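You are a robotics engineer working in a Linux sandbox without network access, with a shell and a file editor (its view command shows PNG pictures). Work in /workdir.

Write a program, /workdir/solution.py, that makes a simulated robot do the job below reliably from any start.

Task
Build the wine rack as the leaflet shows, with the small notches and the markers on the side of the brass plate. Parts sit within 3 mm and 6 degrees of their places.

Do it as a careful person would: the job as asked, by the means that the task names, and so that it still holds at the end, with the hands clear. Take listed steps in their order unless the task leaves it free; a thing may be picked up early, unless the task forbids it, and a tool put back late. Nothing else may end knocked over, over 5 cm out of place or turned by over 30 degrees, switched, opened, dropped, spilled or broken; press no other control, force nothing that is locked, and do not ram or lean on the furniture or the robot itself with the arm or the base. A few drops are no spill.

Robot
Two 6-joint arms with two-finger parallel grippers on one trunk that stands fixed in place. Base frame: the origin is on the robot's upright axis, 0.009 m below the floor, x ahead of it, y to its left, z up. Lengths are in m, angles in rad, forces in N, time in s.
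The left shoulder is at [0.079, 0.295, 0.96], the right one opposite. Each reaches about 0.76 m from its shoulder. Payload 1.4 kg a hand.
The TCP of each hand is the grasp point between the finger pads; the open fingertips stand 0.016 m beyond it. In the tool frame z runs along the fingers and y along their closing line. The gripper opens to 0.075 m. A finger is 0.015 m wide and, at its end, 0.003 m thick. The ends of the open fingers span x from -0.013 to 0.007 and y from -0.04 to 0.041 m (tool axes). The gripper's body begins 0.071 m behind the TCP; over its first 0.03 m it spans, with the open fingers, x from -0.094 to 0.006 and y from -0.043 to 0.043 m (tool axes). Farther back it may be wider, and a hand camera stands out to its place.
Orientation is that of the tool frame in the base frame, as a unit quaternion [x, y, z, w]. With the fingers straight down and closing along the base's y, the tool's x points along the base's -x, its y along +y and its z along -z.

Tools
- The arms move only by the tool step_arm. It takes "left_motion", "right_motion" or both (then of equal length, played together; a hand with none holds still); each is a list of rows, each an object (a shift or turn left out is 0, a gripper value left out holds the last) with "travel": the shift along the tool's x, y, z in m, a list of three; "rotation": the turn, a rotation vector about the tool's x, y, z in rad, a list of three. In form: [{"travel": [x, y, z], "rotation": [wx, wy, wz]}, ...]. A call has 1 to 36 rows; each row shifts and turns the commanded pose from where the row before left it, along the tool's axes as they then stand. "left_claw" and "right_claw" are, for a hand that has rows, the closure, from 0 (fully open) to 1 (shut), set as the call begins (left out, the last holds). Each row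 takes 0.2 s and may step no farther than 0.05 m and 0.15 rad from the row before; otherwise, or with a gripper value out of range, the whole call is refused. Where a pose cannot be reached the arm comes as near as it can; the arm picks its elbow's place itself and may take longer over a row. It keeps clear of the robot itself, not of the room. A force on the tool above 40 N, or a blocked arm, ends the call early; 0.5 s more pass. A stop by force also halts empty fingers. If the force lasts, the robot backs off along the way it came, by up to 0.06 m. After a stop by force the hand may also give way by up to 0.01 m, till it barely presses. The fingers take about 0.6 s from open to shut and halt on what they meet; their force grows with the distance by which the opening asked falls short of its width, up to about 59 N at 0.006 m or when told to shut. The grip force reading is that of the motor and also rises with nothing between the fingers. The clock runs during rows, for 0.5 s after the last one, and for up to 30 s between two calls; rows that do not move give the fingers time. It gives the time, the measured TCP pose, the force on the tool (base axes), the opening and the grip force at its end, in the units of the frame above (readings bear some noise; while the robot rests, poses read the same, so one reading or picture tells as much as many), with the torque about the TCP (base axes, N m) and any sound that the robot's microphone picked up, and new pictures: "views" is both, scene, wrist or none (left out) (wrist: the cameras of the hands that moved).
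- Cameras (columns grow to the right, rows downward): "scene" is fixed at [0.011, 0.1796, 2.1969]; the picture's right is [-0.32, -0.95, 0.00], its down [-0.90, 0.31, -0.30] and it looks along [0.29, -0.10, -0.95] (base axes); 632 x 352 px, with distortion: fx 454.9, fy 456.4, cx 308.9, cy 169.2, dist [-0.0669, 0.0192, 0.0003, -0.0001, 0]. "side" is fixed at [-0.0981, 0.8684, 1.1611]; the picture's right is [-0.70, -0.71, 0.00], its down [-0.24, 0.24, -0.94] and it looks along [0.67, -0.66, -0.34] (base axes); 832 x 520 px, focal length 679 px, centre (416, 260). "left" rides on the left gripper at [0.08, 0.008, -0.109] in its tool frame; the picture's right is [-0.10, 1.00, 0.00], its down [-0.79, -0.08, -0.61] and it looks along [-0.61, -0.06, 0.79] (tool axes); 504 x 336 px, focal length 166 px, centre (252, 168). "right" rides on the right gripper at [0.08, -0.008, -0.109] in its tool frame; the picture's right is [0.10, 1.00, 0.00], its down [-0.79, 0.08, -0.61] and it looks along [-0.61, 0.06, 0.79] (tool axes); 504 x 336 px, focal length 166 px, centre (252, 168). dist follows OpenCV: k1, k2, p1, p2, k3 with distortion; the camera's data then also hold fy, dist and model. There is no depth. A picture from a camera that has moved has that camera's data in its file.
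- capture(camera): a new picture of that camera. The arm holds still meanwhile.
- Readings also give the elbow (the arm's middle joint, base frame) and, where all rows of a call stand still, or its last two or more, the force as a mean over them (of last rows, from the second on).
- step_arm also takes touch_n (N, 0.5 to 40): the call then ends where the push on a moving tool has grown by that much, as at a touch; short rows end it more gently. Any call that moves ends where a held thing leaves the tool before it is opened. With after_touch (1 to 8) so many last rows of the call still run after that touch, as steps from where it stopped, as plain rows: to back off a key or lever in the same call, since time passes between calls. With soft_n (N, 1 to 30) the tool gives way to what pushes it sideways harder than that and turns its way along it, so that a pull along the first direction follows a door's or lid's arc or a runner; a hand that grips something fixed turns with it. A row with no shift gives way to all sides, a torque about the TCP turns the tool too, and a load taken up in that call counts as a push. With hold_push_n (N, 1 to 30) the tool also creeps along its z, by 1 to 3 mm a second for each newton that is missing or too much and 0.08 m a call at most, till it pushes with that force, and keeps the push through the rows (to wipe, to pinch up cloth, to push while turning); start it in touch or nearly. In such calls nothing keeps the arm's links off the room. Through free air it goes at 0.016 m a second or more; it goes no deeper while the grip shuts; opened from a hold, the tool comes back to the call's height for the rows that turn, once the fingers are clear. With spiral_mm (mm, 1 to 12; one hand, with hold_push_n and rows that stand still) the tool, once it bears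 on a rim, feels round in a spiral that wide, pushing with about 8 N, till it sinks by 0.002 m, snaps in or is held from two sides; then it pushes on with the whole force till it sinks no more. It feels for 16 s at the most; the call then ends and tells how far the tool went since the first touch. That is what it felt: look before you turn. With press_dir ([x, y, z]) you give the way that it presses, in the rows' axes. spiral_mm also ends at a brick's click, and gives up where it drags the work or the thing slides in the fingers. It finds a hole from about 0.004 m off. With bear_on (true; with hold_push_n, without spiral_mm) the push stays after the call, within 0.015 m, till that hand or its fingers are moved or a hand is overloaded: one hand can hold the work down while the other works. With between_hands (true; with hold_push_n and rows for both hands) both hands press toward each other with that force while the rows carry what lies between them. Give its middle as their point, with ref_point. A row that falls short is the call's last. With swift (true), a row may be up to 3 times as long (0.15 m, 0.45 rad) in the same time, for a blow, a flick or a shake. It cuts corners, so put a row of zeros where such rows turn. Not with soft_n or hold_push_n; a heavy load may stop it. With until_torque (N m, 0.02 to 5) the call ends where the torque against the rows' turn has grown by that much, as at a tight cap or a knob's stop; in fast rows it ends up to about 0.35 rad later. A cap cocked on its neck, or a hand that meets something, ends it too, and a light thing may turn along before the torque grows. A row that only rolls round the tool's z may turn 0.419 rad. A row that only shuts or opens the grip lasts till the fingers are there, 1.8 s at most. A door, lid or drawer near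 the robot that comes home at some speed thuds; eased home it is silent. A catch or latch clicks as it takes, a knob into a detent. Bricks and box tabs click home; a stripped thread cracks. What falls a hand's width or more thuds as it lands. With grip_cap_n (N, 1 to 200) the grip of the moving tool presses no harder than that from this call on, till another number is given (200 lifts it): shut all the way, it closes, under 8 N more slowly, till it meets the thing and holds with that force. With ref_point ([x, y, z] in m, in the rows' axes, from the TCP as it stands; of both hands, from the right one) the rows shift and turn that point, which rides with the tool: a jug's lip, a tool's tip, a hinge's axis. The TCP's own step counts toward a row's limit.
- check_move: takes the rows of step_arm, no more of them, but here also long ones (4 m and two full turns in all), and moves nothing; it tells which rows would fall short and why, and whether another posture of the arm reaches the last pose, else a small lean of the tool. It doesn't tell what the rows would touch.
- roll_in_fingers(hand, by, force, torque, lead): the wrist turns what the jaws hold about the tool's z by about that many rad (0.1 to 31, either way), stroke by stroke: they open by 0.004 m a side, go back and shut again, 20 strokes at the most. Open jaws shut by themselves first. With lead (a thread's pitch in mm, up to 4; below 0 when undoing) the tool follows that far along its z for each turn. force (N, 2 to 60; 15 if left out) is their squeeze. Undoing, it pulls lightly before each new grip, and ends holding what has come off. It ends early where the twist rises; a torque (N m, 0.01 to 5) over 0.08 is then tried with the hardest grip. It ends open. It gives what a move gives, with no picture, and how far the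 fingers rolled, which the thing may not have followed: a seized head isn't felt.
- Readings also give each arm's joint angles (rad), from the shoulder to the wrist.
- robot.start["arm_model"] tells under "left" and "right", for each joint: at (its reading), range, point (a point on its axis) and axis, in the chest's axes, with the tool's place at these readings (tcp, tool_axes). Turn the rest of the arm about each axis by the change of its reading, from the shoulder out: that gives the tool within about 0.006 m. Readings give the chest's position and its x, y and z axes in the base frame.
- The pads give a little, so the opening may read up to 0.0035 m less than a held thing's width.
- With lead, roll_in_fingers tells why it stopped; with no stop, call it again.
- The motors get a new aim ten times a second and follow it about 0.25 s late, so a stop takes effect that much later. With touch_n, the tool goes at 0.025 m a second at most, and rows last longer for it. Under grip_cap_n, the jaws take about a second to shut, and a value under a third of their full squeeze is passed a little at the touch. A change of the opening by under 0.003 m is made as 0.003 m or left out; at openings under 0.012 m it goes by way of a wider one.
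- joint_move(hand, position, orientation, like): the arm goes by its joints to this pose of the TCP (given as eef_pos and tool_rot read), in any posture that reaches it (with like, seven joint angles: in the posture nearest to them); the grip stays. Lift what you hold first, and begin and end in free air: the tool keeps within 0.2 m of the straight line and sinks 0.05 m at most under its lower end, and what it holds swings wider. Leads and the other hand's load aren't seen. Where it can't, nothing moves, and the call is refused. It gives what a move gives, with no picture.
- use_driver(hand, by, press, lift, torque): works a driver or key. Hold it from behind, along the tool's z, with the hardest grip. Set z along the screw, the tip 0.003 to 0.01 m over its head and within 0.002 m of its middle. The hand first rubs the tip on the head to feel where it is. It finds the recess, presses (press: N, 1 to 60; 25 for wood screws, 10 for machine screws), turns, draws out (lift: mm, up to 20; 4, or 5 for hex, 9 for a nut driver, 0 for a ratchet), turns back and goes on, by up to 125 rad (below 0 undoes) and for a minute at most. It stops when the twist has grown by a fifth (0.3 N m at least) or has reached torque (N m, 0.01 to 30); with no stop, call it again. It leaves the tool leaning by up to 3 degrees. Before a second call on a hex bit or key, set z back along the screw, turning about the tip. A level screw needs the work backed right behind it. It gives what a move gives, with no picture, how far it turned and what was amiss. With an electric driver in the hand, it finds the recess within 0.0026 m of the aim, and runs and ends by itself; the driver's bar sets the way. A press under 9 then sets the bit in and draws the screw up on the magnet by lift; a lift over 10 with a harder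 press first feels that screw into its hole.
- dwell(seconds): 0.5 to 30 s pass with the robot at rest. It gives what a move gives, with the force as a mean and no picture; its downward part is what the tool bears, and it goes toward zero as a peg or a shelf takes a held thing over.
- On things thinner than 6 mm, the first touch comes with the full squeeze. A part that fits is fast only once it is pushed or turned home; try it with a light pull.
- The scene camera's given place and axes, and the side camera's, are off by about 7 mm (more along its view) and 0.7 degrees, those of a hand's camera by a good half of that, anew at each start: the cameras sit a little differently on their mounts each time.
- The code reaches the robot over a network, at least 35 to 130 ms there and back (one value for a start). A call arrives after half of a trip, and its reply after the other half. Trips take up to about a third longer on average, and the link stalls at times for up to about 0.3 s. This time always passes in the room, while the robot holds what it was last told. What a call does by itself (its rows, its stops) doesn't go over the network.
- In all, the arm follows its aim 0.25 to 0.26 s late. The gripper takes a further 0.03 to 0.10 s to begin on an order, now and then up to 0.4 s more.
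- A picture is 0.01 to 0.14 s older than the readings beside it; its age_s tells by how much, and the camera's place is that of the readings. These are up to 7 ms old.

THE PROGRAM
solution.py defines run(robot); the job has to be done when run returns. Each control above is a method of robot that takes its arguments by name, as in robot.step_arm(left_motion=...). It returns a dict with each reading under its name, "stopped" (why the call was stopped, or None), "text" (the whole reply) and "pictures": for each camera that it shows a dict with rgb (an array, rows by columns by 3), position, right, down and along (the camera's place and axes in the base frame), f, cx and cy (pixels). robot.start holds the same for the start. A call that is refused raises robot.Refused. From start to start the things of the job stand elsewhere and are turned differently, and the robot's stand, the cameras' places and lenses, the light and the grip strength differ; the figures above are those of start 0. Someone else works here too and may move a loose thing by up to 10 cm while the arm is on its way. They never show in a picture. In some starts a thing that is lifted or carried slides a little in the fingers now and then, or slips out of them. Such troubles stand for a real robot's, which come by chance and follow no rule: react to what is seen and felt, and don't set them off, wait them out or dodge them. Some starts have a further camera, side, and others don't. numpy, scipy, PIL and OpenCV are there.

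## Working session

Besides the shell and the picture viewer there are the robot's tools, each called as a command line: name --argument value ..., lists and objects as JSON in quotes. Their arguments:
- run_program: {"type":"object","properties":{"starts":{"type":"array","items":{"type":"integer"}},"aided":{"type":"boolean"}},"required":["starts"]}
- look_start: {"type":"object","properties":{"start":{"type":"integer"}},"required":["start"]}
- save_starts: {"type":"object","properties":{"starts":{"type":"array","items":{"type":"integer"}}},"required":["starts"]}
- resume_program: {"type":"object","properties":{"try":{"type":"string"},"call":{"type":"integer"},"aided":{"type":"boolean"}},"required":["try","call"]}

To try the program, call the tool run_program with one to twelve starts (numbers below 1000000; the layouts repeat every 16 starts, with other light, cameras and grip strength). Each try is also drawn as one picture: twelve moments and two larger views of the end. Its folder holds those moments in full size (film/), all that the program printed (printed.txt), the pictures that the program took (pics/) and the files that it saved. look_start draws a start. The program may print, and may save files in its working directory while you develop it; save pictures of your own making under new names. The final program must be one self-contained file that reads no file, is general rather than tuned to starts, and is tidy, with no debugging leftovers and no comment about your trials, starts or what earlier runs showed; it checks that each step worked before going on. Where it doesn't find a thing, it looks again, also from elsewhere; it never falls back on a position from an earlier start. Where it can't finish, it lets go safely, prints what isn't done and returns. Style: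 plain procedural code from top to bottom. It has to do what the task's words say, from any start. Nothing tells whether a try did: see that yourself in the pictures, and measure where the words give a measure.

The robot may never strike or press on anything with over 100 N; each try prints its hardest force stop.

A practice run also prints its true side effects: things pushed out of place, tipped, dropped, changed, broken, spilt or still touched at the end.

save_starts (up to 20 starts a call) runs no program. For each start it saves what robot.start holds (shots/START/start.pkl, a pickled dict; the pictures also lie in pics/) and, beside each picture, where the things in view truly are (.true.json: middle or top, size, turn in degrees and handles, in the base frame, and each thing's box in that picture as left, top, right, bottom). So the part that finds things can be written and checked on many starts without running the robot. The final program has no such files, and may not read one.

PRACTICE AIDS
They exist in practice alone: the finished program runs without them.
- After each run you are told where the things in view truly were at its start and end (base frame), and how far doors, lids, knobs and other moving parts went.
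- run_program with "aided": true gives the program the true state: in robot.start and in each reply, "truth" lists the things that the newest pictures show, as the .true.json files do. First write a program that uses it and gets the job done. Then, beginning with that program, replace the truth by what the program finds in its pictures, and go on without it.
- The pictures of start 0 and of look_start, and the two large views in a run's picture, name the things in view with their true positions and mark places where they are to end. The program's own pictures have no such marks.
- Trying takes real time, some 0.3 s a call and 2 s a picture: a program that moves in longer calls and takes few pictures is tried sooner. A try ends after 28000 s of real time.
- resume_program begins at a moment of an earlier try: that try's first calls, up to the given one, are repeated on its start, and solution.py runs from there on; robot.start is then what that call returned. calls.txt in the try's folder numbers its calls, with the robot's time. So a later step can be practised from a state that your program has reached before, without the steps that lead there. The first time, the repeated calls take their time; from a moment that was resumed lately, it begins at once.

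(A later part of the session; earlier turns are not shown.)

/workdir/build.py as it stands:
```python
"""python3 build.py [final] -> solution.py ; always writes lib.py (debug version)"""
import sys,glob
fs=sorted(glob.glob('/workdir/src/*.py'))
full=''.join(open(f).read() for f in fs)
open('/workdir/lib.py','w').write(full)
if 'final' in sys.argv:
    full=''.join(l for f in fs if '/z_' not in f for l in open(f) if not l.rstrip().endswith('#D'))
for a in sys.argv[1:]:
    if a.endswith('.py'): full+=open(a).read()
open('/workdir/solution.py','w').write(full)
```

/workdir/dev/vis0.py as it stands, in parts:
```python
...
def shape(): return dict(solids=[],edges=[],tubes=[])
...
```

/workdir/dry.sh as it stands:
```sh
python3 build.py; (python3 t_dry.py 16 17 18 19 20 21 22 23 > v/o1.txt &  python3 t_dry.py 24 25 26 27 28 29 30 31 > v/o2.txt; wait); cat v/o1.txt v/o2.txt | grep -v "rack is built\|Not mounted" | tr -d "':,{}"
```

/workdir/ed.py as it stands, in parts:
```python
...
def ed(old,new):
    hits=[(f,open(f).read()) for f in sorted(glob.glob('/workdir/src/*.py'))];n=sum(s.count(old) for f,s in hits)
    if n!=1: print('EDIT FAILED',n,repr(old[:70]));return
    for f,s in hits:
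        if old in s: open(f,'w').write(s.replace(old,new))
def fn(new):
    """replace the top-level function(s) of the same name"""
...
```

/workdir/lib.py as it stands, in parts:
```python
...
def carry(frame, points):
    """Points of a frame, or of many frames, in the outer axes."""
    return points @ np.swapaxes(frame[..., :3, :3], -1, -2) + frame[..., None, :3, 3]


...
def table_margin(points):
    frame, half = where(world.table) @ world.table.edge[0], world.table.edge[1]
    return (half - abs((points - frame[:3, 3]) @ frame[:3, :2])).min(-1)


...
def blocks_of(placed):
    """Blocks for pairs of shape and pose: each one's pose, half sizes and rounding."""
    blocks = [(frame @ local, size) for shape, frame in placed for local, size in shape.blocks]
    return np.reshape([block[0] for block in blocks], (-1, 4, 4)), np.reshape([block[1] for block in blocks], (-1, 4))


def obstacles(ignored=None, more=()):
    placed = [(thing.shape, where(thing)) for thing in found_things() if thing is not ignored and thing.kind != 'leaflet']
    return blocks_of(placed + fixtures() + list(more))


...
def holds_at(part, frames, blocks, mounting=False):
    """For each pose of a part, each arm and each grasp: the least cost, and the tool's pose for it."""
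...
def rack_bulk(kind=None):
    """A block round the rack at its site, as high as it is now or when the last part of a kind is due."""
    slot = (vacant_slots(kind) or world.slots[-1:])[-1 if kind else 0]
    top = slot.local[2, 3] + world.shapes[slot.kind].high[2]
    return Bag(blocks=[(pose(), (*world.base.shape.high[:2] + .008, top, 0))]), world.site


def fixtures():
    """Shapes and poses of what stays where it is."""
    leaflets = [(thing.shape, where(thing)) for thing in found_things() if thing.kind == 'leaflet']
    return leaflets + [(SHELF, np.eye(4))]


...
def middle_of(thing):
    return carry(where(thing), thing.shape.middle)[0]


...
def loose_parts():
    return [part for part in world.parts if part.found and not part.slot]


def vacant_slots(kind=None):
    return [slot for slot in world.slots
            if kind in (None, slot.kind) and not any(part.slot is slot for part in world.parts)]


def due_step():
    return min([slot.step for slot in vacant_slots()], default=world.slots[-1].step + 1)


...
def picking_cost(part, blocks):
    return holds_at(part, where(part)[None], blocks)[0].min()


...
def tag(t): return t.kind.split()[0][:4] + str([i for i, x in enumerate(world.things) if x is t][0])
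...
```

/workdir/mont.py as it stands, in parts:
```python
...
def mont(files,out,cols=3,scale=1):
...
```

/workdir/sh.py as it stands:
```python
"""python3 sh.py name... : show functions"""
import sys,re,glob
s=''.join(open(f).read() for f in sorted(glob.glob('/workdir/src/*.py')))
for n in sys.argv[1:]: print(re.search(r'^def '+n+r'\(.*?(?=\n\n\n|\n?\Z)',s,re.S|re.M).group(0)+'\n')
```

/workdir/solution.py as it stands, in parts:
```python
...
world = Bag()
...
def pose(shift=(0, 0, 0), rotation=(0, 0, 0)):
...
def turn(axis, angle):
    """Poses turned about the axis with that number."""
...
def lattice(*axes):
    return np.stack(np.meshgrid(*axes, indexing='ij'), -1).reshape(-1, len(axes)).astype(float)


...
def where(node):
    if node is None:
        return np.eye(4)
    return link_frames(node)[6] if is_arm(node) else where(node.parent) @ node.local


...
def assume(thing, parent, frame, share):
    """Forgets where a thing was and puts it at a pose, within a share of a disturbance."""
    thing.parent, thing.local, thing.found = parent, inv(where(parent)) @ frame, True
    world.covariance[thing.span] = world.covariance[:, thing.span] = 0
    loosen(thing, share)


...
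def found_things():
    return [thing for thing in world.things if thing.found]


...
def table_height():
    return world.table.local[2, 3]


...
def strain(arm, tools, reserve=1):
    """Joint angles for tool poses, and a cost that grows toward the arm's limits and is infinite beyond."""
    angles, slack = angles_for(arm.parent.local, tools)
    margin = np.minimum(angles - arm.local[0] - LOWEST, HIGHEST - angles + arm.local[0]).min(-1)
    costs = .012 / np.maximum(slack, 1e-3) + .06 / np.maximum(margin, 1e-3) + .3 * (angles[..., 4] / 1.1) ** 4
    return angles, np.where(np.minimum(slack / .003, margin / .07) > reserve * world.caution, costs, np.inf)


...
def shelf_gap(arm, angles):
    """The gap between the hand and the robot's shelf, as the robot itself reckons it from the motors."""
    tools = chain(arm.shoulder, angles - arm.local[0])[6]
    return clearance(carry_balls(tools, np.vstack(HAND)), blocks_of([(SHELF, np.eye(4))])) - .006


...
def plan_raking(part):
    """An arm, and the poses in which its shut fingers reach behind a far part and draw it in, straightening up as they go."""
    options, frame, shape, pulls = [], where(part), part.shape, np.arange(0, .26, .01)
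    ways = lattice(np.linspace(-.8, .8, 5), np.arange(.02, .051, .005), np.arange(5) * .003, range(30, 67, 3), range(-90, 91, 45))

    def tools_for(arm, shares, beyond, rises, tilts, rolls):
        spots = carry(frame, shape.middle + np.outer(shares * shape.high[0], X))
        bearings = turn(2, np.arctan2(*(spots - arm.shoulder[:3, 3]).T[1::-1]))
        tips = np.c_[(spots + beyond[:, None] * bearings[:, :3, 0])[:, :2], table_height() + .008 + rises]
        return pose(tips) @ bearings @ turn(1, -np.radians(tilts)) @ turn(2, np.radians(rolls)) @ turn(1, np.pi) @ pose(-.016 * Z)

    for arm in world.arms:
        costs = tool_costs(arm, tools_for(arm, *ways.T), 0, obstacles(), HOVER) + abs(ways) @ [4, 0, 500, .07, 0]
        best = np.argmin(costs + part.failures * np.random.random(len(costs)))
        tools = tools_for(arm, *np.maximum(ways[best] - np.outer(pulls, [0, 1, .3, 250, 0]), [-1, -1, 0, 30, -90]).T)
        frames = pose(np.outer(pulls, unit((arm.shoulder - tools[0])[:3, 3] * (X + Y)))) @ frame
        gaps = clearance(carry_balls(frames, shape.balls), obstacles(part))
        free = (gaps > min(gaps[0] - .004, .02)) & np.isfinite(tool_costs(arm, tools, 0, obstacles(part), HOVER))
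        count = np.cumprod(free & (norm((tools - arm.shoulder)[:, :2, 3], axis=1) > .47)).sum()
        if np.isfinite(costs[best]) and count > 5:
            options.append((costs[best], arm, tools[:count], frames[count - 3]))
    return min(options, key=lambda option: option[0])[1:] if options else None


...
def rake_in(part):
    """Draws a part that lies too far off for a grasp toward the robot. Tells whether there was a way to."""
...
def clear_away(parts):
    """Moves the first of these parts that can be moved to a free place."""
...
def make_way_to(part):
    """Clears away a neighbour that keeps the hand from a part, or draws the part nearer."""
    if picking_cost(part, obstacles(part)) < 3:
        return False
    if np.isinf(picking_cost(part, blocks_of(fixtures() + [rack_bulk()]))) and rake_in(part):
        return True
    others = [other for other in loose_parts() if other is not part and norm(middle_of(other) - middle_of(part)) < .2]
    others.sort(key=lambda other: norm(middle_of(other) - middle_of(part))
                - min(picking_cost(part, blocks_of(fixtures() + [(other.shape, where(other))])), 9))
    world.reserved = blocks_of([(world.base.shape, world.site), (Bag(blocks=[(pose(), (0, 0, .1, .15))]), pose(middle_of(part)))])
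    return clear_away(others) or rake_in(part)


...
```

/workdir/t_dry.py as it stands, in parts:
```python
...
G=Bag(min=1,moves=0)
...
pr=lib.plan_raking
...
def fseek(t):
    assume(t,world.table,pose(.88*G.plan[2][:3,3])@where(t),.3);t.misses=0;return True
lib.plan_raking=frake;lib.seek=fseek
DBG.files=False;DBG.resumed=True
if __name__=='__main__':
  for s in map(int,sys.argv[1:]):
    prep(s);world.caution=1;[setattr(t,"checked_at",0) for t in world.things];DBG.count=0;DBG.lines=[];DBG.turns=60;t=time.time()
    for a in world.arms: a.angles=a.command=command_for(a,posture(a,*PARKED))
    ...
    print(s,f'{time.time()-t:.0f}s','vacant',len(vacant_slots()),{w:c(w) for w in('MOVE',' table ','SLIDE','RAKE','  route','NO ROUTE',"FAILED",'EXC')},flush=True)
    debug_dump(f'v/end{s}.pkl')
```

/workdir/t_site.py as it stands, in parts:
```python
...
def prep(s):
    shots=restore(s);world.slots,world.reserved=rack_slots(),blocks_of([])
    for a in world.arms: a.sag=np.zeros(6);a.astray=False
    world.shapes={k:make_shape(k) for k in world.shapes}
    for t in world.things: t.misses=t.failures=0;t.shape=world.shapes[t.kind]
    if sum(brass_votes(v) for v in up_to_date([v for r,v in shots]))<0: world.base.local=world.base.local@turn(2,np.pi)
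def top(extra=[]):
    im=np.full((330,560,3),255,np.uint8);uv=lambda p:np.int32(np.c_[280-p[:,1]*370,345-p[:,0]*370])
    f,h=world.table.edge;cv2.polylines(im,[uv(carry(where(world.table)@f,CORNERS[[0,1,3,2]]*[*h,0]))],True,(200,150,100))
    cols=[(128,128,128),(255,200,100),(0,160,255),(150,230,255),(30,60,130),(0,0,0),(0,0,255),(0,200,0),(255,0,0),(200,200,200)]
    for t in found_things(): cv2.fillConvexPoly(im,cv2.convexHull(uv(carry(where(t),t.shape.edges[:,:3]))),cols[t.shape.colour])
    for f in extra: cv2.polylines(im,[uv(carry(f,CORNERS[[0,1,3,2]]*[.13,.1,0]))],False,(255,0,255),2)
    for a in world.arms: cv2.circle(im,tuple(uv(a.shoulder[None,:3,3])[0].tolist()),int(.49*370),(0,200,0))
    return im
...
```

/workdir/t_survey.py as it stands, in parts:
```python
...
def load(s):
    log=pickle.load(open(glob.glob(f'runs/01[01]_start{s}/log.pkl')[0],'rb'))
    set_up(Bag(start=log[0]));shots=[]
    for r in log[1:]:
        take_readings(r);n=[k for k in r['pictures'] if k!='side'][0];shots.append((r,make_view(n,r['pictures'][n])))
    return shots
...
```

```bash
cd /workdir && python3 sh.py table_height assume | head -30; python3 - <<'E'
s=open('t_dry.py').read()
s=s.replace('''    assume(t,world.table,pose(.88*G.plan[2][:3,3])@where(t),.3);t.misses=0;return True''','''    assume(t,world.table,where(t),.3);t.misses=0;return True''')
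s=s.replace('''    prep(s);world.caution=1;''','''    synth(s);world.caution=1;''')
s=s.replace('''if __name__''','''def synth(s):
    prep(16+s%16)
    if s<32: return
    r=np.random.default_rng(s);f,h=world.table.edge;f=where(world.table)@f
    if h[0]>h[1]: f=f@turn(2,-np.pi/2);h=np.array(h[::-1])
    f[2,3]=0;g=pose([r.uniform(.51,.68),r.uniform(-.17,.17),0])@turn(2,np.radians(r.uniform(-14,14)))
    M=np.diag([1.,r.choice([-1,1]),1,1]);dz=r.uniform(.733,.75)-table_height()
    F=[(t,g@M@inv(f)@where(t)@(np.diag([M[1,1],1,1,1]) if t.kind=='base' else M)) for t in found_things()]
    world.table.local=pose(dz*Z)@world.table.local
    for t,x in F: t.local=inv(where(t.parent))@pose(dz*Z)@x
    world.table.edge=(inv(where(world.table))@g,h)
if __name__''').replace("DBG.turns=60","DBG.turns=90")
open('t_dry.py','w').write(s)
E
python3 build.py; cp final_v2.py solution.py; (timeout 3000 python3 t_dry.py $(seq 100 131) > v/o1.txt 2>&1 & timeout 3000 python3 t_dry.py $(seq 132 163) > v/o2.txt 2>&1; wait); cat v/o1.txt v/o2.txt | grep -v "rack is built\|Not mounted" | tr -d "':,{}"
```

```text
def table_height():
    return world.table.local[2, 3]

def assume(thing, parent, frame, share):
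    """Forgets where a thing was and puts it at a pose, within a share of a disturbance."""
    thing.parent, thing.local, thing.found = parent, inv(where(parent)) @ frame, True
    world.covariance[thing.span] = world.covariance[:, thing.span] = 0
    loosen(thing, share)
Still running in the background as job /tmp/bash_jobs.1000/b7632257fac2 (pid 11925).
```

```bash
cd /workdir && cat v/o1.txt v/o2.txt | grep -v "rack is built\|Not mounted" | tr -d "':,{}" | sed 's/ [A-Z ]*[A-Za-z]* 0//g; s/  */ /g'
```

```text
100 60s MOVE 30 table 11 SLIDE 1 RAKE 1
101 38s MOVE 24 table 5 SLIDE 1 RAKE 1
102 34s MOVE 22 table 3 SLIDE 1
103 59s MOVE 27 table 8 SLIDE 1
104 55s MOVE 27 table 8 SLIDE 1 RAKE 1
105 62s MOVE 27 table 8 SLIDE 1 RAKE 1
Stopped no post can be brought to the rack
106 57s vacant 6 MOVE 21 table 8 SLIDE 2
107 44s MOVE 25 table 6 SLIDE 1
108 60s MOVE 27 table 8 SLIDE 1
109 36s MOVE 23 table 4 SLIDE 1
110 44s MOVE 24 table 5 SLIDE 1 RAKE 1
111 43s MOVE 25 table 6 SLIDE 1
112 39s MOVE 23 table 4 SLIDE 1
Stopped no post can be brought to the rack
113 40s vacant 6 MOVE 18 table 5 SLIDE 1
114 49s MOVE 25 table 6 SLIDE 1
115 43s MOVE 24 table 5 SLIDE 1 RAKE 1
Stopped no red marker can be brought to the rack
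116 49s vacant 17 MOVE 11 table 9 SLIDE 1
117 49s MOVE 25 table 6 SLIDE 1
118 41s MOVE 23 table 4 SLIDE 1 RAKE 1
119 65s MOVE 29 table 10 SLIDE 1
120 63s MOVE 27 table 8 SLIDE 1
121 65s MOVE 27 table 8 SLIDE 1
122 45s MOVE 26 table 7 SLIDE 1
123 43s MOVE 25 table 6 SLIDE 1
124 52s MOVE 27 table 8 SLIDE 1
125 46s MOVE 25 table 6 SLIDE 1
Stopped no neck rail can be brought to the rack
126 50s vacant 11 MOVE 17 table 9 SLIDE 1
127 47s MOVE 25 table 6 SLIDE 1
128 51s MOVE 25 table 6 SLIDE 1
129 41s MOVE 24 table 5 SLIDE 1
130 46s MOVE 26 table 7 SLIDE 1
131 42s MOVE 24 table 5 SLIDE 1 RAKE 1
Stopped no red marker can be brought to the rack
132 47s vacant 17 MOVE 11 table 9 SLIDE 1
133 41s MOVE 24 table 5 SLIDE 1 RAKE 1
134 39s MOVE 25 table 6 SLIDE 1 RAKE 1
135 60s MOVE 26 table 7 SLIDE 1
Stopped no post can be brought to the rack
136 57s vacant 6 MOVE 21 table 8 SLIDE 1
137 52s MOVE 26 table 7 SLIDE 1 RAKE 1
138 46s MOVE 26 table 7 SLIDE 1
139 37s MOVE 23 table 4 SLIDE 1
140 42s MOVE 24 table 5 SLIDE 1
Stopped no bottle rail can be brought to the rack
141 61s vacant 5 MOVE 24 table 10 SLIDE 1
142 41s MOVE 25 table 6 SLIDE 1
143 42s MOVE 24 table 5 SLIDE 1
144 53s MOVE 27 table 8 SLIDE 1
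145 54s MOVE 26 table 7 SLIDE 1
146 40s MOVE 24 table 5 SLIDE 1
147 47s MOVE 27 table 8 SLIDE 1 RAKE 1
148 51s MOVE 25 table 6 SLIDE 1
Stopped no neck rail can be brought to the rack
149 37s vacant 18 MOVE 5 table 4 SLIDE 1
150 45s MOVE 25 table 6 SLIDE 1 route 1
151 62s MOVE 26 table 7 SLIDE 1
Stopped no post can be brought to the rack
152 46s vacant 6 MOVE 18 table 5 SLIDE 1
153 62s MOVE 27 table 8 SLIDE 1
154 45s MOVE 26 table 7 SLIDE 1
155 38s MOVE 23 table 4 SLIDE 1
156 49s MOVE 25 table 6 SLIDE 1
157 43s MOVE 24 table 5 SLIDE 1
158 54s MOVE 26 table 7 SLIDE 1 RAKE 1
159 45s MOVE 25 table 6 SLIDE 1
160 55s MOVE 27 table 8 SLIDE 1
161 50s MOVE 25 table 6 SLIDE 1
162 54s MOVE 27 table 8 SLIDE 1
163 50s MOVE 26 table 7 SLIDE 1
```

```bash
cd /workdir && cat > t_left.py <<'E'
from t_dry import *
def rad(p): return min(norm((middle_of(p)-a.shoulder[:3,3])[:2]) for a in world.arms)
if len(sys.argv)<2:
  R={}
  for s in range(16,32):
    prep(s)
    for p in world.parts: R.setdefault(p.kind.split()[-1],[]).append(rad(p))
  for k,v in R.items(): print('real',k,np.sort(v)[::-1][:8])
  R={}
  for s in range(100,164):
    synth(s)
    for p in world.parts: R.setdefault(p.kind.split()[-1],[]).append(rad(p))
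  for k,v in R.items(): print('synth',k,np.sort(v)[::-1][:32:4])
ims=[]
for s in map(int,sys.argv[1:] or (106,113,116,126,132,136,141,149,152)):
    vars(world).clear();vars(world).update(pickle.load(open(f'v/end{s}.pkl','rb')))
    k=[x.kind for x in vacant_slots() if x.step==due_step()]
    print(s,[(tag(p),middle_of(p)[:2].round(2).tolist(),round(float(rad(p)),3),round(float(picking_cost(p,obstacles(p))),1)) for p in loose_parts() if p.kind in k])
    im=top();cv2.putText(im,str(s),(5,25),0,.8,(0,0,0),2);ims.append(im)
mont(ims,'v/a.png',3,.85)
E
python3 t_left.py
```

```text
real rail [0.743 0.656 0.636 0.619 0.607 0.606 0.599 0.593]
real bar [0.727 0.699 0.673 0.666 0.651 0.644 0.639 0.626]
real post [0.712 0.673 0.632 0.632 0.611 0.608 0.539 0.533]
real marker [0.584 0.484 0.467 0.453 0.446 0.435 0.431 0.413]
synth rail [0.716 0.642 0.635 0.626 0.618 0.612 0.606 0.603]
synth bar [0.752 0.676 0.665 0.651 0.64  0.631 0.603 0.593]
synth post [0.808 0.675 0.623 0.589 0.582 0.569 0.548 0.546]
synth marker [0.689 0.569 0.49  0.469 0.462 0.445 0.429 0.427]
106 [('post17', [0.86, 0.19], 0.808, inf)]
113 [('post10', [0.14, -0.46], 0.175, inf)]
116 [('red18', [0.2, 0.26], 0.144, inf)]
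126 [('neck4', [0.29, -0.11], 0.297, inf), ('neck5', [0.41, -0.09], 0.406, inf)]
132 [('red18', [0.21, 0.27], 0.152, inf)]
136 [('post14', [0.15, -0.42], 0.149, inf)]
141 [('neck3', [0.61, -0.37], 0.557, 0.4), ('bott7', [0.7, 0.62], 0.718, inf)]
149 [('neck2', [0.4, -0.26], 0.344, 0.4), ('neck6', [0.39, -0.38], 0.336, 1.9), ('neck7', [0.39, -0.33], 0.336, 1.6)]
152 [('post14', [0.16, -0.34], 0.107, inf)]
```

View /workdir/v/a.png

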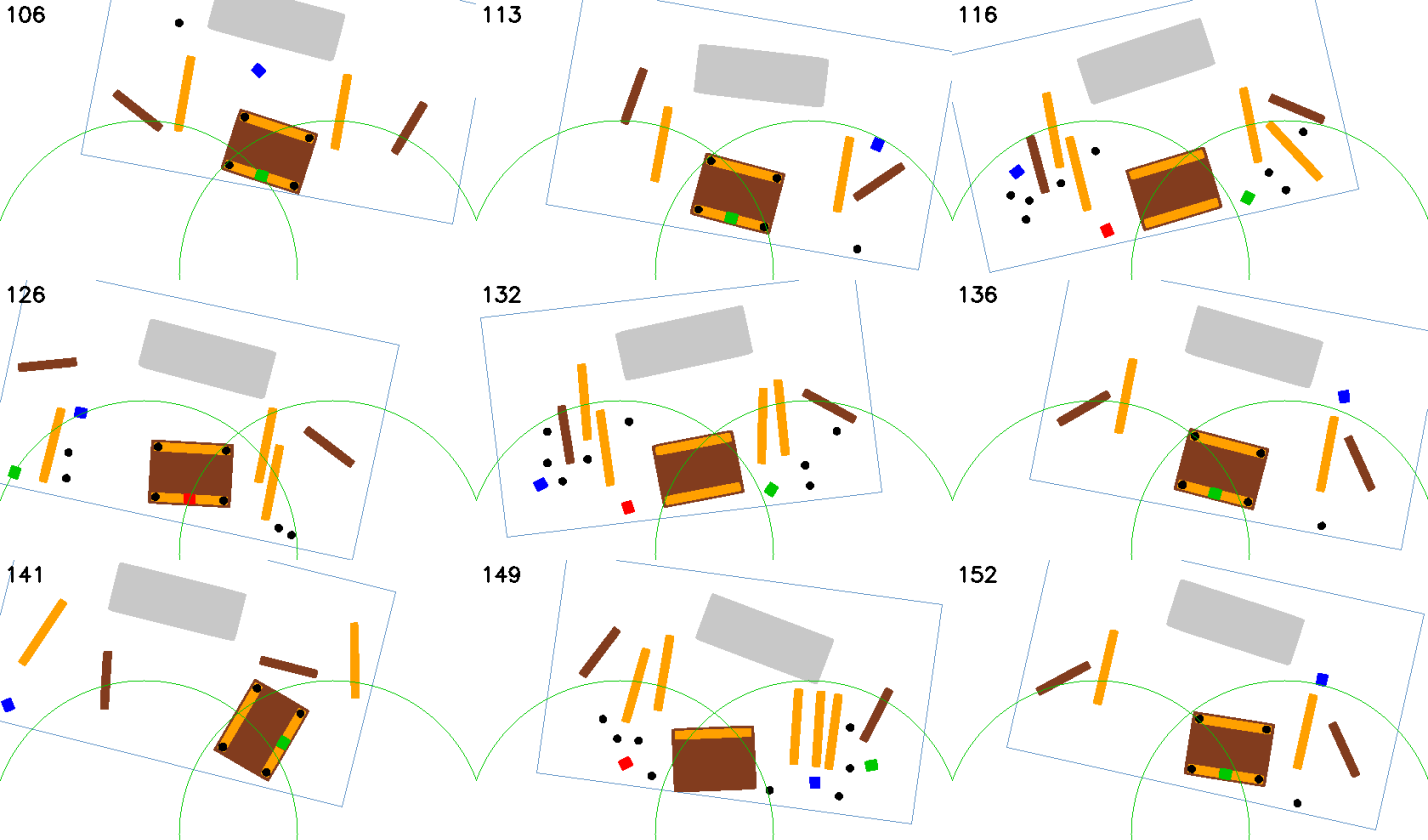

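```bash
cd /workdir && python3 sh.py clear_away plan_move free_places place_costs choose_site slot_costs shelf_gap; grep -n "^SHELF" -A2 src/*.py; for s in 149 126 116; do grep -v "settle\|STATE\|grip\|above\|pressed\|nodded\|check" v/dry$s.txt | tail -8 | cut -c1-250; echo; done
```

```text
def clear_away(parts):
    """Moves the first of these parts that can be moved to a free place."""
    for part in parts:
        slots = vacant_slots(part.kind)
        move = plan_move(part, slots[-4:], rack_before(slots[-1], world.site), must_rest=True)
        if move:
            carry_out(move)
            return True
    return False

def plan_move(part, slots, rack, must_rest=False, direct=False):
    """The first move of the cheapest way to bring a part to one of the slots, by way of the table if need be."""
    start, start_tools = holds_at(part, where(part)[None], obstacles(part))
    start += 2 * np.isinf(holds_at(part, where(part)[None], blocks_of([rack_bulk()]))[0]) * world.placed
    start += min(part.failures, 4) * (.4 * world.random.random(start.shape) + world.random.random((2, 1)))
    goal, goal_tools = holds_at(part, world.site @ np.array([slot.local for slot in slots]), rack, True)
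    onward, tools, resting = goal, goal_tools, must_rest or (not direct and (start + goal).min() > 5)
    if resting and np.isfinite(start).any():
        places = np.concatenate([free_places(part, rest, 120 if part.kind == 'post' else 500)
                                 for rest in resting_poses(part, is_toppled(part))])
        between, between_tools = holds_at(part, places, obstacles(part, [rack_bulk(part.kind if must_rest else None)]))
        remaining = goal.min(0)
        for stop in range(3):
            from_place = 2.5 + (between + remaining).min((1, 2))
            remaining = np.minimum(remaining, (between + from_place[:, None, None]).min(0, initial=np.inf))
        from_place = np.minimum(from_place, 20 if must_rest else np.inf) + place_costs(part, places)
        detour = between + from_place[:, None, None]
        resting = must_rest or (start + detour).min(initial=np.inf) < (start + goal).min()
        if resting:
            onward, tools = detour, between_tools
    costs = start + onward
    if not np.isfinite(costs).any():
        return None
    place, arm, grasp = np.unravel_index(costs.argmin(), costs.shape)
    grip = inv(where(part)) @ start_tools[0, arm, grasp]
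    goal = inv(where(world.table) if resting else world.site) @ tools[place, arm, grasp] @ inv(grip)
    return Bag(part=part, arm=world.arms[arm], width=grasps_of(part.kind, is_toppled(part))[grasp].width, grip=grip,
               goal=goal, cost=costs.min(), onto=world.table if resting else world.base, slot=None if resting else slots[place])

def free_places(part, rest, count):
    """Poses on the table with room around them, outside what is kept free."""
    spots = table_spots(.01, .04)
    reach = np.min([norm(spots[:, :2] - arm.shoulder[:2, 3], axis=1) for arm in world.arms], 0)
    spots = spots[(reach < .6) & (spots[:, 0] > .22)]
    frames = pose(spots[world.random.integers(len(spots), size=25 * count)],
                  world.random.uniform(0, 2 * np.pi, (25 * count, 1)) * Z) @ rest
    balls = carry_balls(frames, part.shape.balls[::2])
    room = np.minimum(clearance(balls, obstacles(part)), clearance(balls, world.reserved))
    return frames[(room > .03) & (table_margin(balls[..., :3]).min(1) > .025)][:count]

def place_costs(part, places):
    """A place on the table should be near, and so far from the edge that the part would not fall off if dropped."""
    return 2 * norm((places - where(part))[:, :3, 3], axis=1) + 10 * np.maximum(.12 - table_margin(places[:, :3, 3]), 0)

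def choose_site():
    """Where the base should stand: every slot in easy reach, and few parts in the way."""
    base = where(world.base)
    grid = lattice(np.arange(.3, .58, .015), np.arange(-.2, .21, .025), np.radians(np.arange(-90, 91, 7.5)))
    sites = np.concatenate([base[None], pose(np.c_[grid[:, :2], np.full(len(grid), base[2, 3])], (grid[:, 2:] + heading(base)) * Z)])
    sites = sites[table_margin(carry(sites, CORNERS * world.base.shape.high)).min(1) > 0]
    paths = slide_path(base, sites, 7)
    stranded = [(part.shape, where(part)) for part in loose_parts()
                if is_toppled(part) and np.isinf(picking_cost(part, obstacles(part)))]
    gaps = clearance(carry_balls(paths, world.base.shape.balls[::8]), blocks_of(fixtures() + stranded))
    clear = gaps.min(1) >= np.minimum(gaps[:, 0] - .002, .03)
    sites, backs = sites[clear], inv(paths[clear])
    totals = 2 * norm(sites[:, :3, 3] - base[:3, 3], axis=1) + .3 * abs(heading(inv(base) @ sites))
    for part in world.parts:
        if part.found:
            points = carry(backs, carry(where(part), np.outer(np.linspace(-1, 1, 5), X) * part.shape.high))
            totals += .35 * ((abs(points[..., :2]) - world.base.shape.high[:2]).max(-1).min((1, 2)) < .03)
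    for slot in world.slots[::-1]:
        totals += .25 * slot_costs(slot, sites) ** 2
        best = np.argsort(totals)[:max(100, len(sites) // 2)]
        sites, totals = sites[best], totals[best]
    debug('site', to_six(base), to_six(sites[0]), totals[0], np.round([slot_costs(slot, sites[:1])[0] for slot in world.slots], 1))  #D
    return sites[0]

def slot_costs(slot, sites):
    """For each pose of the base, the least cost of mounting that slot's part, which grows as spare reach runs out."""
    grasps = [grasp for grasp in grasps_of(slot.kind) if np.isfinite(grasp.mounting)]
    tools = slot.local @ symmetries(slot.kind)[:, None] @ np.array([grasp.local for grasp in grasps])
    hand = np.vstack(hand_balls(approach_opening(grasps[0].width))) * [1, 1, 1, 1.15]
    gaps = clearance(carry_balls(tools, hand), rack_before(slot, np.eye(4)))
    fixed = (.006 / np.maximum(gaps, .002) + [grasp.mounting for grasp in grasps])[gaps > .003]
    supply = np.mean([where(part)[1, 3] for part in world.parts if part.kind == slot.kind and part.found] or [0])
    costs = []
    for arm in world.arms:
        placed = sites[:, None] @ tools[gaps > .003]
        outward = unit((placed - arm.shoulder)[..., :3, 3] * [1, 1, 0])
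        above, *beyond = (strain(arm, pose(spare * outward + (approach_height(slot.kind) + .002) * Z) @ placed)[1]
                          for spare in (0, .012, .024, .036))
        effort = np.maximum(strain(arm, placed)[1], above / 2) + np.isinf(beyond).sum(0)
        costs.append((effort + fixed).min(1) + 1.5 * (slot.kind in RAILS) * ((supply - sites[:, 1, 3]) * arm.side < 0))
    return np.min(costs, 0)

def shelf_gap(arm, angles):
    """The gap between the hand and the robot's shelf, as the robot itself reckons it from the motors."""
    tools = chain(arm.shoulder, angles - arm.local[0])[6]
    return clearance(carry_balls(tools, np.vstack(HAND)), blocks_of([(SHELF, np.eye(4))])) - .006

src/b_shapes.py:120:SHELF = Bag(blocks=[(pose([0, 0, .778]), (.165, .45, .1, 0))])
src/b_shapes.py-121-TRUNK = [strut((-.02, -.08, 1.52), (-.02, .08, 1.52), .11, 3), strut((-.05, 0, .87), (-.05, 0, 1.5), .05, 5),
src/b_shapes.py-122-         lattice((-.155, 0, .1, .155), np.linspace(-.44, .44, 9), (.8, .866), (.012,))]
[0] here 16.83 1.508
[0] SLIDE [(1, 12, 28), (3, 12, 23)]
[0] lag [array([0., 0., 0., 0., 0., 0.]), array([0., 0., 0., 0., 0., 0.])]
[0] slid [-0.    -0.     0.     0.001 -0.    -0.   ]
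[0] site [ 0.3    0.     0.74   0.    -0.001 -1.531] [ 0.3    0.     0.74   0.    -0.001 -1.531] 1.507 [0.7 0.7 0.7 0.5 0.5 0.5 0.5 0.3 0.4 0.7 0.5 0.6 0.5 0.6 0.5 0.6 0.8 0.5 0.5]
[0] here 1.507 1.507
[0] MOVE bott4 left slot 1.076 [0.38  0.003 0.762]
[0] MOUNTED bott4 [ 0.  -0.  -0.1] 1

[0] MOVE post13 right slot 0.8241 [0.229 0.047 0.796]
[0] MOUNTED post13 [-0.   0.  -0.1] 1
[0] RECHECK red18
[0] MOUNTED red18 [ 0.1 -0.   0. ] 1
[0] MOVE bott6 left slot 0.8634 [0.395 0.145 0.854]
[0] MOUNTED bott6 [-0.  -0.  -0.1] 1
[0] MOVE top8 right table 4.727 [ 0.4   -0.29   0.734]
[0] down -1.984

[0] MOVE neck4 right slot 1.256 [0.254 0.027 0.764]
[0] MOUNTED neck4 [-0.  -0.  -0.1] 1
[0] MOVE post13 left table 5.104 [0.45  0.3   0.742]
[0] down -1.998
[0] MOVE post16 left table 5.812 [0.31  0.57  0.743]
[0] down -1.998
[0] MOVE post17 left table 4.41 [0.35  0.41  0.743]
[0] down -1.997
```

```bash
cd /workdir && cat > t_near.py <<'E'
from t_dry import *
A=[]
for s in range(16,32):
    prep(s)
    A+=[(round(float(middle_of(p)[0]),3),round(float(middle_of(p)[1]),2),p.kind.split()[-1],s,round(float(table_margin(middle_of(p)[None])[0]),3)) for p in world.parts]
print(sorted(A)[:14])
prep(16);world.caution=float(sys.argv[1])
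for kind in('red marker','post'):
  p=[p for p in world.parts if p.kind==kind][0]
  print(kind)
  for x in np.arange(.17,.26,.01):
    row=[]
    for y in(-.5,-.4,-.3,-.2,-.1,0,.1,.2,.3,.4,.5):
      F=pose([x,y,table_height()])@turn(2,np.radians(np.arange(0,90,10)))
      row.append(np.isfinite(holds_at(p,F,blocks_of(fixtures()))[0].min((1,2))).sum())
    print(round(x,2),np.array(row))
E
python3 t_near.py .4; python3 sh.py is_in_the_way rack_bulk obstacles rack_before approach_opening symmetries; grep -n "^HAND\|^FINGER\|^LIMBS" -A4 src/b_shapes.py | cut -c1-200 | head -20
```

```text
[(0.203, -0.33, 'post', 21, 0.057), (0.212, -0.26, 'post', 24, 0.079), (0.22, -0.31, 'post', 25, 0.092), (0.221, 0.14, 'post', 31, 0.026), (0.23, -0.11, 'post', 21, 0.046), (0.233, -0.06, 'marker', 25, 0.058), (0.236, -0.18, 'post', 24, 0.09), (0.236, -0.13, 'post', 28, 0.075), (0.236, -0.0, 'post', 25, 0.05), (0.237, -0.57, 'post', 24, 0.112), (0.238, 0.4, 'marker', 31, 0.046), (0.241, 0.48, 'post', 31, 0.051), (0.242, 0.15, 'post', 28, 0.051), (0.244, 0.27, 'post', 24, 0.028)]
red marker
0.17 [9 0 0 0 0 0 0 0 0 0 9]
0.18 [9 0 0 0 0 0 0 0 0 0 9]
0.19 [9 5 5 6 6 5 5 5 5 5 9]
0.2 [9 9 9 9 9 9 9 9 9 9 9]
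0.21 [9 9 9 9 9 9 9 9 9 9 9]
0.22 [9 9 9 9 9 9 9 9 9 9 9]
0.23 [9 9 9 9 9 9 9 9 9 9 9]
0.24 [9 9 9 9 9 9 9 9 9 9 9]
0.25 [9 9 9 9 9 9 9 9 9 9 9]
post
0.17 [9 0 0 0 0 0 0 0 0 0 9]
0.18 [9 9 9 9 9 9 9 9 9 9 9]
0.19 [9 9 9 9 9 9 9 9 9 9 9]
0.2 [9 9 9 9 9 9 9 9 9 9 9]
0.21 [9 9 9 9 9 9 9 9 9 9 9]
0.22 [9 9 9 9 9 9 9 9 9 9 9]
0.23 [9 9 9 9 9 9 9 9 9 9 9]
0.24 [9 9 9 9 9 9 9 9 9 9 9]
0.25 [9 9 9 9 9 9 9 9 9 9 9]
def is_in_the_way(part, margin):
    """Whether the base would push a part, or the growing rack would shut it off."""
    if clearance(carry_balls(where(part), part.shape.balls), world.reserved) < margin:
        return True
    return picking_cost(part, blocks_of(fixtures() + [rack_bulk(part.kind)])) > 2 + picking_cost(part, blocks_of(fixtures()))

def rack_bulk(kind=None):
    """A block round the rack at its site, as high as it is now or when the last part of a kind is due."""
    slot = (vacant_slots(kind) or world.slots[-1:])[-1 if kind else 0]
    top = slot.local[2, 3] + world.shapes[slot.kind].high[2]
    return Bag(blocks=[(pose(), (*world.base.shape.high[:2] + .008, top, 0))]), world.site

def obstacles(ignored=None, more=()):
    placed = [(thing.shape, where(thing)) for thing in found_things() if thing is not ignored and thing.kind != 'leaflet']
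    return blocks_of(placed + fixtures() + list(more))

def rack_before(slot, base):
    """The blocks of the rack as it stands when that slot's step begins."""
    return blocks_of([(world.base.shape, base)] + [(world.shapes[other.kind], base @ other.local)
                                                   for other in world.slots if other.step < slot.step])

def approach_opening(width):
    return max(width + .018, .035)

def symmetries(kind):
    count = 24 if kind in ('post', 'base') else 2
    return turn(2, np.arange(count) * 2 * np.pi / count)

109:FINGER = [np.vstack([strut((.003, .0015, .0145), (.0015, .005, -.012), np.linspace(.002, .005, 5), 5),
110-                     strut((-.008, .0015, .0145), (-.03, .005, -.012), np.linspace(.002, .005, 5), 5),
111-                     strut((-.001, .008, -.023), (-.005, .0115, -.05), np.linspace(.008, .012, 3), 3),
112-                     strut((-.04, .008, -.023), (-.058, .0115, -.05), np.linspace(.008, .012, 3), 3),
113-                     strut((-.01, .004, -.005), (-.03, .0115, -.05), np.linspace(.004, .012, 4), 4)]),
--
115:HAND = [lattice(np.linspace(-.08, -.006, 4), np.linspace(-.033, .033, 4), (-.076,), (.016,)),
116-        strut((-.044, 0, -.11), (-.044, 0, -.19), .033, 3),
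117-        np.vstack([strut((0, 0, -.125), (.06, 0, -.125), .008, 4), (.089, 0, -.121, .024)])]
118:LIMBS = [(1, strut((0, 0, 0), (0, 0, .264), .05, 4)), (2, strut((.03, 0, .055), (.245, 0, .06), .04, 5)),
119-         (3, strut((.065, 0, -.074), (.03, 0, -.02), .04, 2))]
120-SHELF = Bag(blocks=[(pose([0, 0, .778]), (.165, .45, .1, 0))])
121-TRUNK = [strut((-.02, -.08, 1.52), (-.02, .08, 1.52), .11, 3), strut((-.05, 0, .87), (-.05, 0, 1.5), .05, 5),
122-         lattice((-.155, 0, .1, .155), np.linspace(-.44, .44, 9), (.8, .866), (.012,))]
```

```bash
cd /workdir && cat > t_x.py <<'E'
from t_dry import *
def ld(s): vars(world).clear();vars(world).update(pickle.load(open(f'v/end{s}.pkl','rb')))
ld(149);p=[p for p in loose_parts() if p.kind=='neck rail'][0];sl=vacant_slots('neck rail')[0]
print(world.caution,[ (tag(q),middle_of(q)[:2]) for q in loose_parts() if middle_of(q)[0]<.27])
for c in(1,.4):
  world.caution=c
  for nm,B in(('all',obstacles(p)),('fix',blocks_of(fixtures())),('none',blocks_of([]))):
    print(c,nm,holds_at(p,pose(np.outer([0,.01,.02],X))@where(world.base)@sl.local,B,True)[0].min(2).ravel())
for s in(116,132):
  ld(s);p=[p for p in loose_parts() if p.kind=='red marker'][0];print(middle_of(p))
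  for c in(1,.7,.4):
    world.caution=c
    print(c,[holds_at(p,where(p)[None],B)[0].min(2).ravel() for B in(obstacles(p),blocks_of(fixtures()+[rack_bulk()]),blocks_of(fixtures()))])
ld(141);p=[p for p in loose_parts() if p.kind=='bottle rail'][0]
print([norm((carry(where(p),np.array([[k*.13,0,0]]))[0]-world.arms[0].shoulder[:3,3])[:2]) for k in(-1,0,1)],p.shape.high,pr(p) is not None,p.failures)
E
python3 t_x.py;  grep -v "settle\|STATE\|grip\|above\|pressed\|nodded\|check" v/dry141.txt | tail -8 | cut -c1-200
```

```text
0.39999999999999997 [('post10', array([ 0.182, -0.397])), ('post11', array([ 0.2  , -0.177])), ('post12', array([ 0.27 , -0.433])), ('post14', array([0.246, 0.198])), ('blue20', array([ 0.224, -0.321]))]
1 all [  inf   inf   inf 1.619 3.025 0.703]
1 fix [  inf   inf   inf 1.619 3.025 0.685]
1 none [  inf   inf   inf 1.619 3.025 0.685]
0.4 all [  inf   inf   inf 1.619 3.025 0.703]
0.4 fix [  inf   inf   inf 1.619 3.025 0.685]
0.4 none [  inf   inf   inf 1.619 3.025 0.685]
[0.2   0.263 0.758]
1 [array([inf, inf]), array([0.583,   inf]), array([0.583,   inf])]
0.7 [array([inf, inf]), array([0.583,   inf]), array([0.583,   inf])]
0.4 [array([inf, inf]), array([0.583,   inf]), array([0.583,   inf])]
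[0.21  0.273 0.762]
1 [array([inf, inf]), array([0.39,  inf]), array([0.39,  inf])]
0.7 [array([inf, inf]), array([0.39,  inf]), array([0.39,  inf])]
0.4 [array([inf, inf]), array([0.39,  inf]), array([0.39,  inf])]
[np.float64(0.7901666775055902), np.float64(0.7176076906457166), np.float64(0.6628410194813892)] [0.12  0.012 0.054] False 0
[0] MOVE post10 left slot 0.939 [0.338 0.049 0.903]
[0] MOUNTED post10 [-0.   0.  -0.1] 1
[0] MOVE post12 left slot 0.9579 [ 0.257 -0.09   0.903]
[0] MOUNTED post12 [-0.   0.  -0.1] 1
[0] RECHECK gree19
[0] MOUNTED gree19 [-0. -0.  0.] 1
[0] MOVE top9 left table 4.974 [0.55  0.42  0.743]
[0] down -2.004
```

```bash
cd /workdir && cat > e1.py <<'E'
from ed import *
ed('''        effort = np.maximum(strain(arm, placed)[1], above / 2) + np.isinf(beyond).sum(0)
''','''        angles, seated = strain(arm, placed)
        effort = np.maximum(seated, above / 2) + np.isinf(beyond).sum(0) + 400 * np.maximum(.014 - shelf_gap(arm, angles), 0)
''')
ed('''    others = [other for other in loose_parts() if other is not part and norm(middle_of(other) - middle_of(part)) < .2]
''','''    others = [other for other in loose_parts()
              if other is not part and norm(middle_of(other) - middle_of(part)) < .18 + other.shape.high[0]]
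''')
ed('''    ways = lattice(np.linspace(-.8, .8, 5), np.arange(.02, .051, .005), np.arange(5) * .003, range(30, 67, 3), range(-90, 91, 45))
''','''    ways = lattice(np.linspace(-.8, .8, 5), np.arange(.02, .051, .005), np.arange(0, min(shape.high[2] - .007, .031), .003),
                   range(30, 67, 3), range(-90, 91, 45))
''')
E
python3 e1.py; python3 build.py; cp final_v2.py solution.py; (python3 t_dry.py 116 141 126 > v/o1.txt 2>&1 & python3 t_dry.py 132 149 31 > v/o2.txt 2>&1; wait); cat v/o1.txt v/o2.txt | grep -v "rack is built\|Not mounted" | tr -d "':,{}"; grep RAKE v/dry141.txt
```

```text
116 73s vacant 0 MOVE 27  table  8 SLIDE 1 RAKE 0   route 0 NO ROUTE 0 FAILED 0 EXC 0
141 83s vacant 0 MOVE 29  table  10 SLIDE 1 RAKE 2   route 0 NO ROUTE 0 FAILED 0 EXC 0
126 155s vacant 11 MOVE 88  table  80 SLIDE 1 RAKE 0   route 0 NO ROUTE 0 FAILED 0 EXC 0
132 72s vacant 0 MOVE 27  table  8 SLIDE 1 RAKE 0   route 0 NO ROUTE 0 FAILED 0 EXC 0
149 56s vacant 0 MOVE 24  table  5 SLIDE 1 RAKE 0   route 0 NO ROUTE 0 FAILED 0 EXC 0
31 55s vacant 0 MOVE 25  table  6 SLIDE 1 RAKE 0   route 0 NO ROUTE 0 FAILED 0 EXC 0
[0] RAKE bott7 left [ 0.673  0.448 -0.588  0.649  0.692  0.787] [0.669 0.599 0.743]
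[0] RAKE bott7 left [ 0.589  0.392 -0.707  0.621  0.673  0.777] [0.552 0.521 0.743]
```

```bash
cd /workdir && cat > e1.py <<'E'
from ed import *
fn('''def make_way_to(part):
    """Clears away a neighbour that keeps the hand from a part, or draws the part nearer."""
    if picking_cost(part, obstacles(part)) < 3:
        return False
    fixed = fixtures() + [(thing.shape, where(thing)) for thing in [world.base] + [other for other in world.parts if other.slot]]
    alone = picking_cost(part, blocks_of(fixed))
    if np.isinf(alone) and rake_in(part):
        return True
    others = [other for other in loose_parts() if other is not part]
    if np.isinf(alone):
        hindrance = np.array([.2 - norm(middle_of(other) - middle_of(part)) for other in others])
    else:
        hindrance = np.array([picking_cost(part, blocks_of(fixed + [(other.shape, where(other))])) - alone for other in others])
    world.reserved = blocks_of([(world.base.shape, world.site), (Bag(blocks=[(pose(), (0, 0, .1, .18))]), pose(middle_of(part)))])
    return clear_away([others[index] for index in np.argsort(-hindrance) if hindrance[index] > 1e-6]) or rake_in(part)
''')
E
python3 e1.py; python3 build.py; cp final_v2.py solution.py; python3 - <<'E'
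s=open('t_dry.py').read()
s=s.replace('''    f[2,3]=0;g=pose([r.uniform(.51,.68),r.uniform(-.17,.17),0])@turn(2,np.radians(r.uniform(-14,14)))
    M=np.diag([1.,r.choice([-1,1]),1,1]);dz=r.uniform(.733,.75)-table_height()
    F=[(t,g@M@inv(f)@where(t)@(np.diag([M[1,1],1,1,1]) if t.kind=='base' else M)) for t in found_things()]
''','''    f[2,3]=0
    while 1:
      g=pose([r.uniform(.51,.68),r.uniform(-.17,.17),0])@turn(2,np.radians(r.uniform(-14,14)))
      M=np.diag([1.,r.choice([-1,1]),1,1]);dz=r.uniform(.733,.75)-table_height()
      F=[(t,g@M@inv(f)@where(t)@(np.diag([M[1,1],1,1,1]) if t.kind=='base' else M)) for t in found_things()]
      if s<200 or min(x[0,3] for t,x in F)>.2: break
''')
open('t_dry.py','w').write(s)
E
cat > dry2.sh <<'E'
(python3 t_dry.py $1 > v/o1.txt 2>&1 & python3 t_dry.py $2 > v/o2.txt 2>&1; wait); cat v/o1.txt v/o2.txt | grep -v "rack is built\|Not mounted" | tr -d "':,{}" | sed 's/ [A-Z ]*[A-Za-z]* 0//g; s/  */ /g; s/ SLIDE 1//; s/ table [0-9]*//' | paste -sd'|'
E
sh dry2.sh "116 141 126 $(seq 16 23) $(seq 200 223)" "132 149 $(seq 24 31) $(seq 224 247)"
```

```text
Still running in the background as job /tmp/bash_jobs.1000/22d6cb564a14 (pid 12565).
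```

```bash
cd /workdir && cat /tmp/bash_jobs.1000/22d6cb564a14/stdout; python3 t_left.py $(grep -h "vacant [1-9]" v/o1.txt v/o2.txt | cut -d' ' -f1)
```

```text
116 76s MOVE 27|141 82s MOVE 29 RAKE 2|Stopped no post can be brought to the rack|126 78s vacant 7 MOVE 21 RAKE 1|16 67s MOVE 26|17 63s MOVE 25|18 67s MOVE 26|19 50s MOVE 23 RAKE 1|20 67s MOVE 28 SLIDE 2|21 55s MOVE 24|22 52s MOVE 24 RAKE 1|23 67s MOVE 27|200 107s MOVE 30|201 62s MOVE 26 RAKE 1|202 46s MOVE 23|203 57s MOVE 24|204 65s MOVE 24|Stopped no neck rail can be brought to the rack|205 61s vacant 4 MOVE 22|Stopped no top bar can be brought to the rack|206 69s vacant 1 MOVE 25|Stopped no green marker can be brought to the rack|207 62s vacant 10 MOVE 16|208 71s MOVE 27|209 67s MOVE 25|210 63s MOVE 24|211 57s MOVE 24|212 65s MOVE 24|213 50s MOVE 23|214 53s MOVE 23 RAKE 1|Stopped no top bar can be brought to the rack|215 89s vacant 1 MOVE 26|Stopped no bottle rail can be brought to the rack|216 65s vacant 5 MOVE 19|217 65s MOVE 25|Stopped no blue marker can be brought to the rack|218 63s vacant 3 MOVE 22|219 65s MOVE 27|220 95s MOVE 28|221 58s MOVE 26|222 56s MOVE 24 RAKE 1|223 82s MOVE 30|132 75s MOVE 27|149 56s MOVE 24|24 48s MOVE 23|25 67s MOVE 25|26 60s MOVE 26|27 73s MOVE 29|28 56s MOVE 23|29 56s MOVE 25|30 71s MOVE 26 RAKE 1|31 56s MOVE 25|224 61s MOVE 25|225 65s MOVE 26|226 68s MOVE 25|227 54s MOVE 23|228 65s MOVE 24|229 66s MOVE 25|230 43s MOVE 22|231 93s MOVE 28|232 76s MOVE 25|233 76s MOVE 26|234 52s MOVE 26|235 66s MOVE 25|236 86s MOVE 27|237 61s MOVE 25|238 57s MOVE 24 RAKE 1|239 56s MOVE 26|240 69s MOVE 26|241 65s MOVE 25|242 59s MOVE 26|243 55s MOVE 23 RAKE 1|244 75s MOVE 25|245 61s MOVE 25|246 48s MOVE 22|247 72s MOVE 26
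126 [('post10', [0.14, -0.13], 0.19, inf), ('post11', [0.12, -0.17], 0.144, inf)]
205 [('neck4', [0.79, -0.55], 0.766, inf)]
206 [('top9', [0.82, -0.49], 0.785, inf)]
207 [('gree19', [0.21, 0.2], 0.182, inf)]
215 [('top8', [0.81, -0.6], 0.814, inf)]
216 [('neck3', [0.66, 0.43], 0.612, 1.0), ('bott6', [0.6, -0.17], 0.551, inf)]
218 [('blue20', [0.68, 0.13], 0.641, inf)]
```

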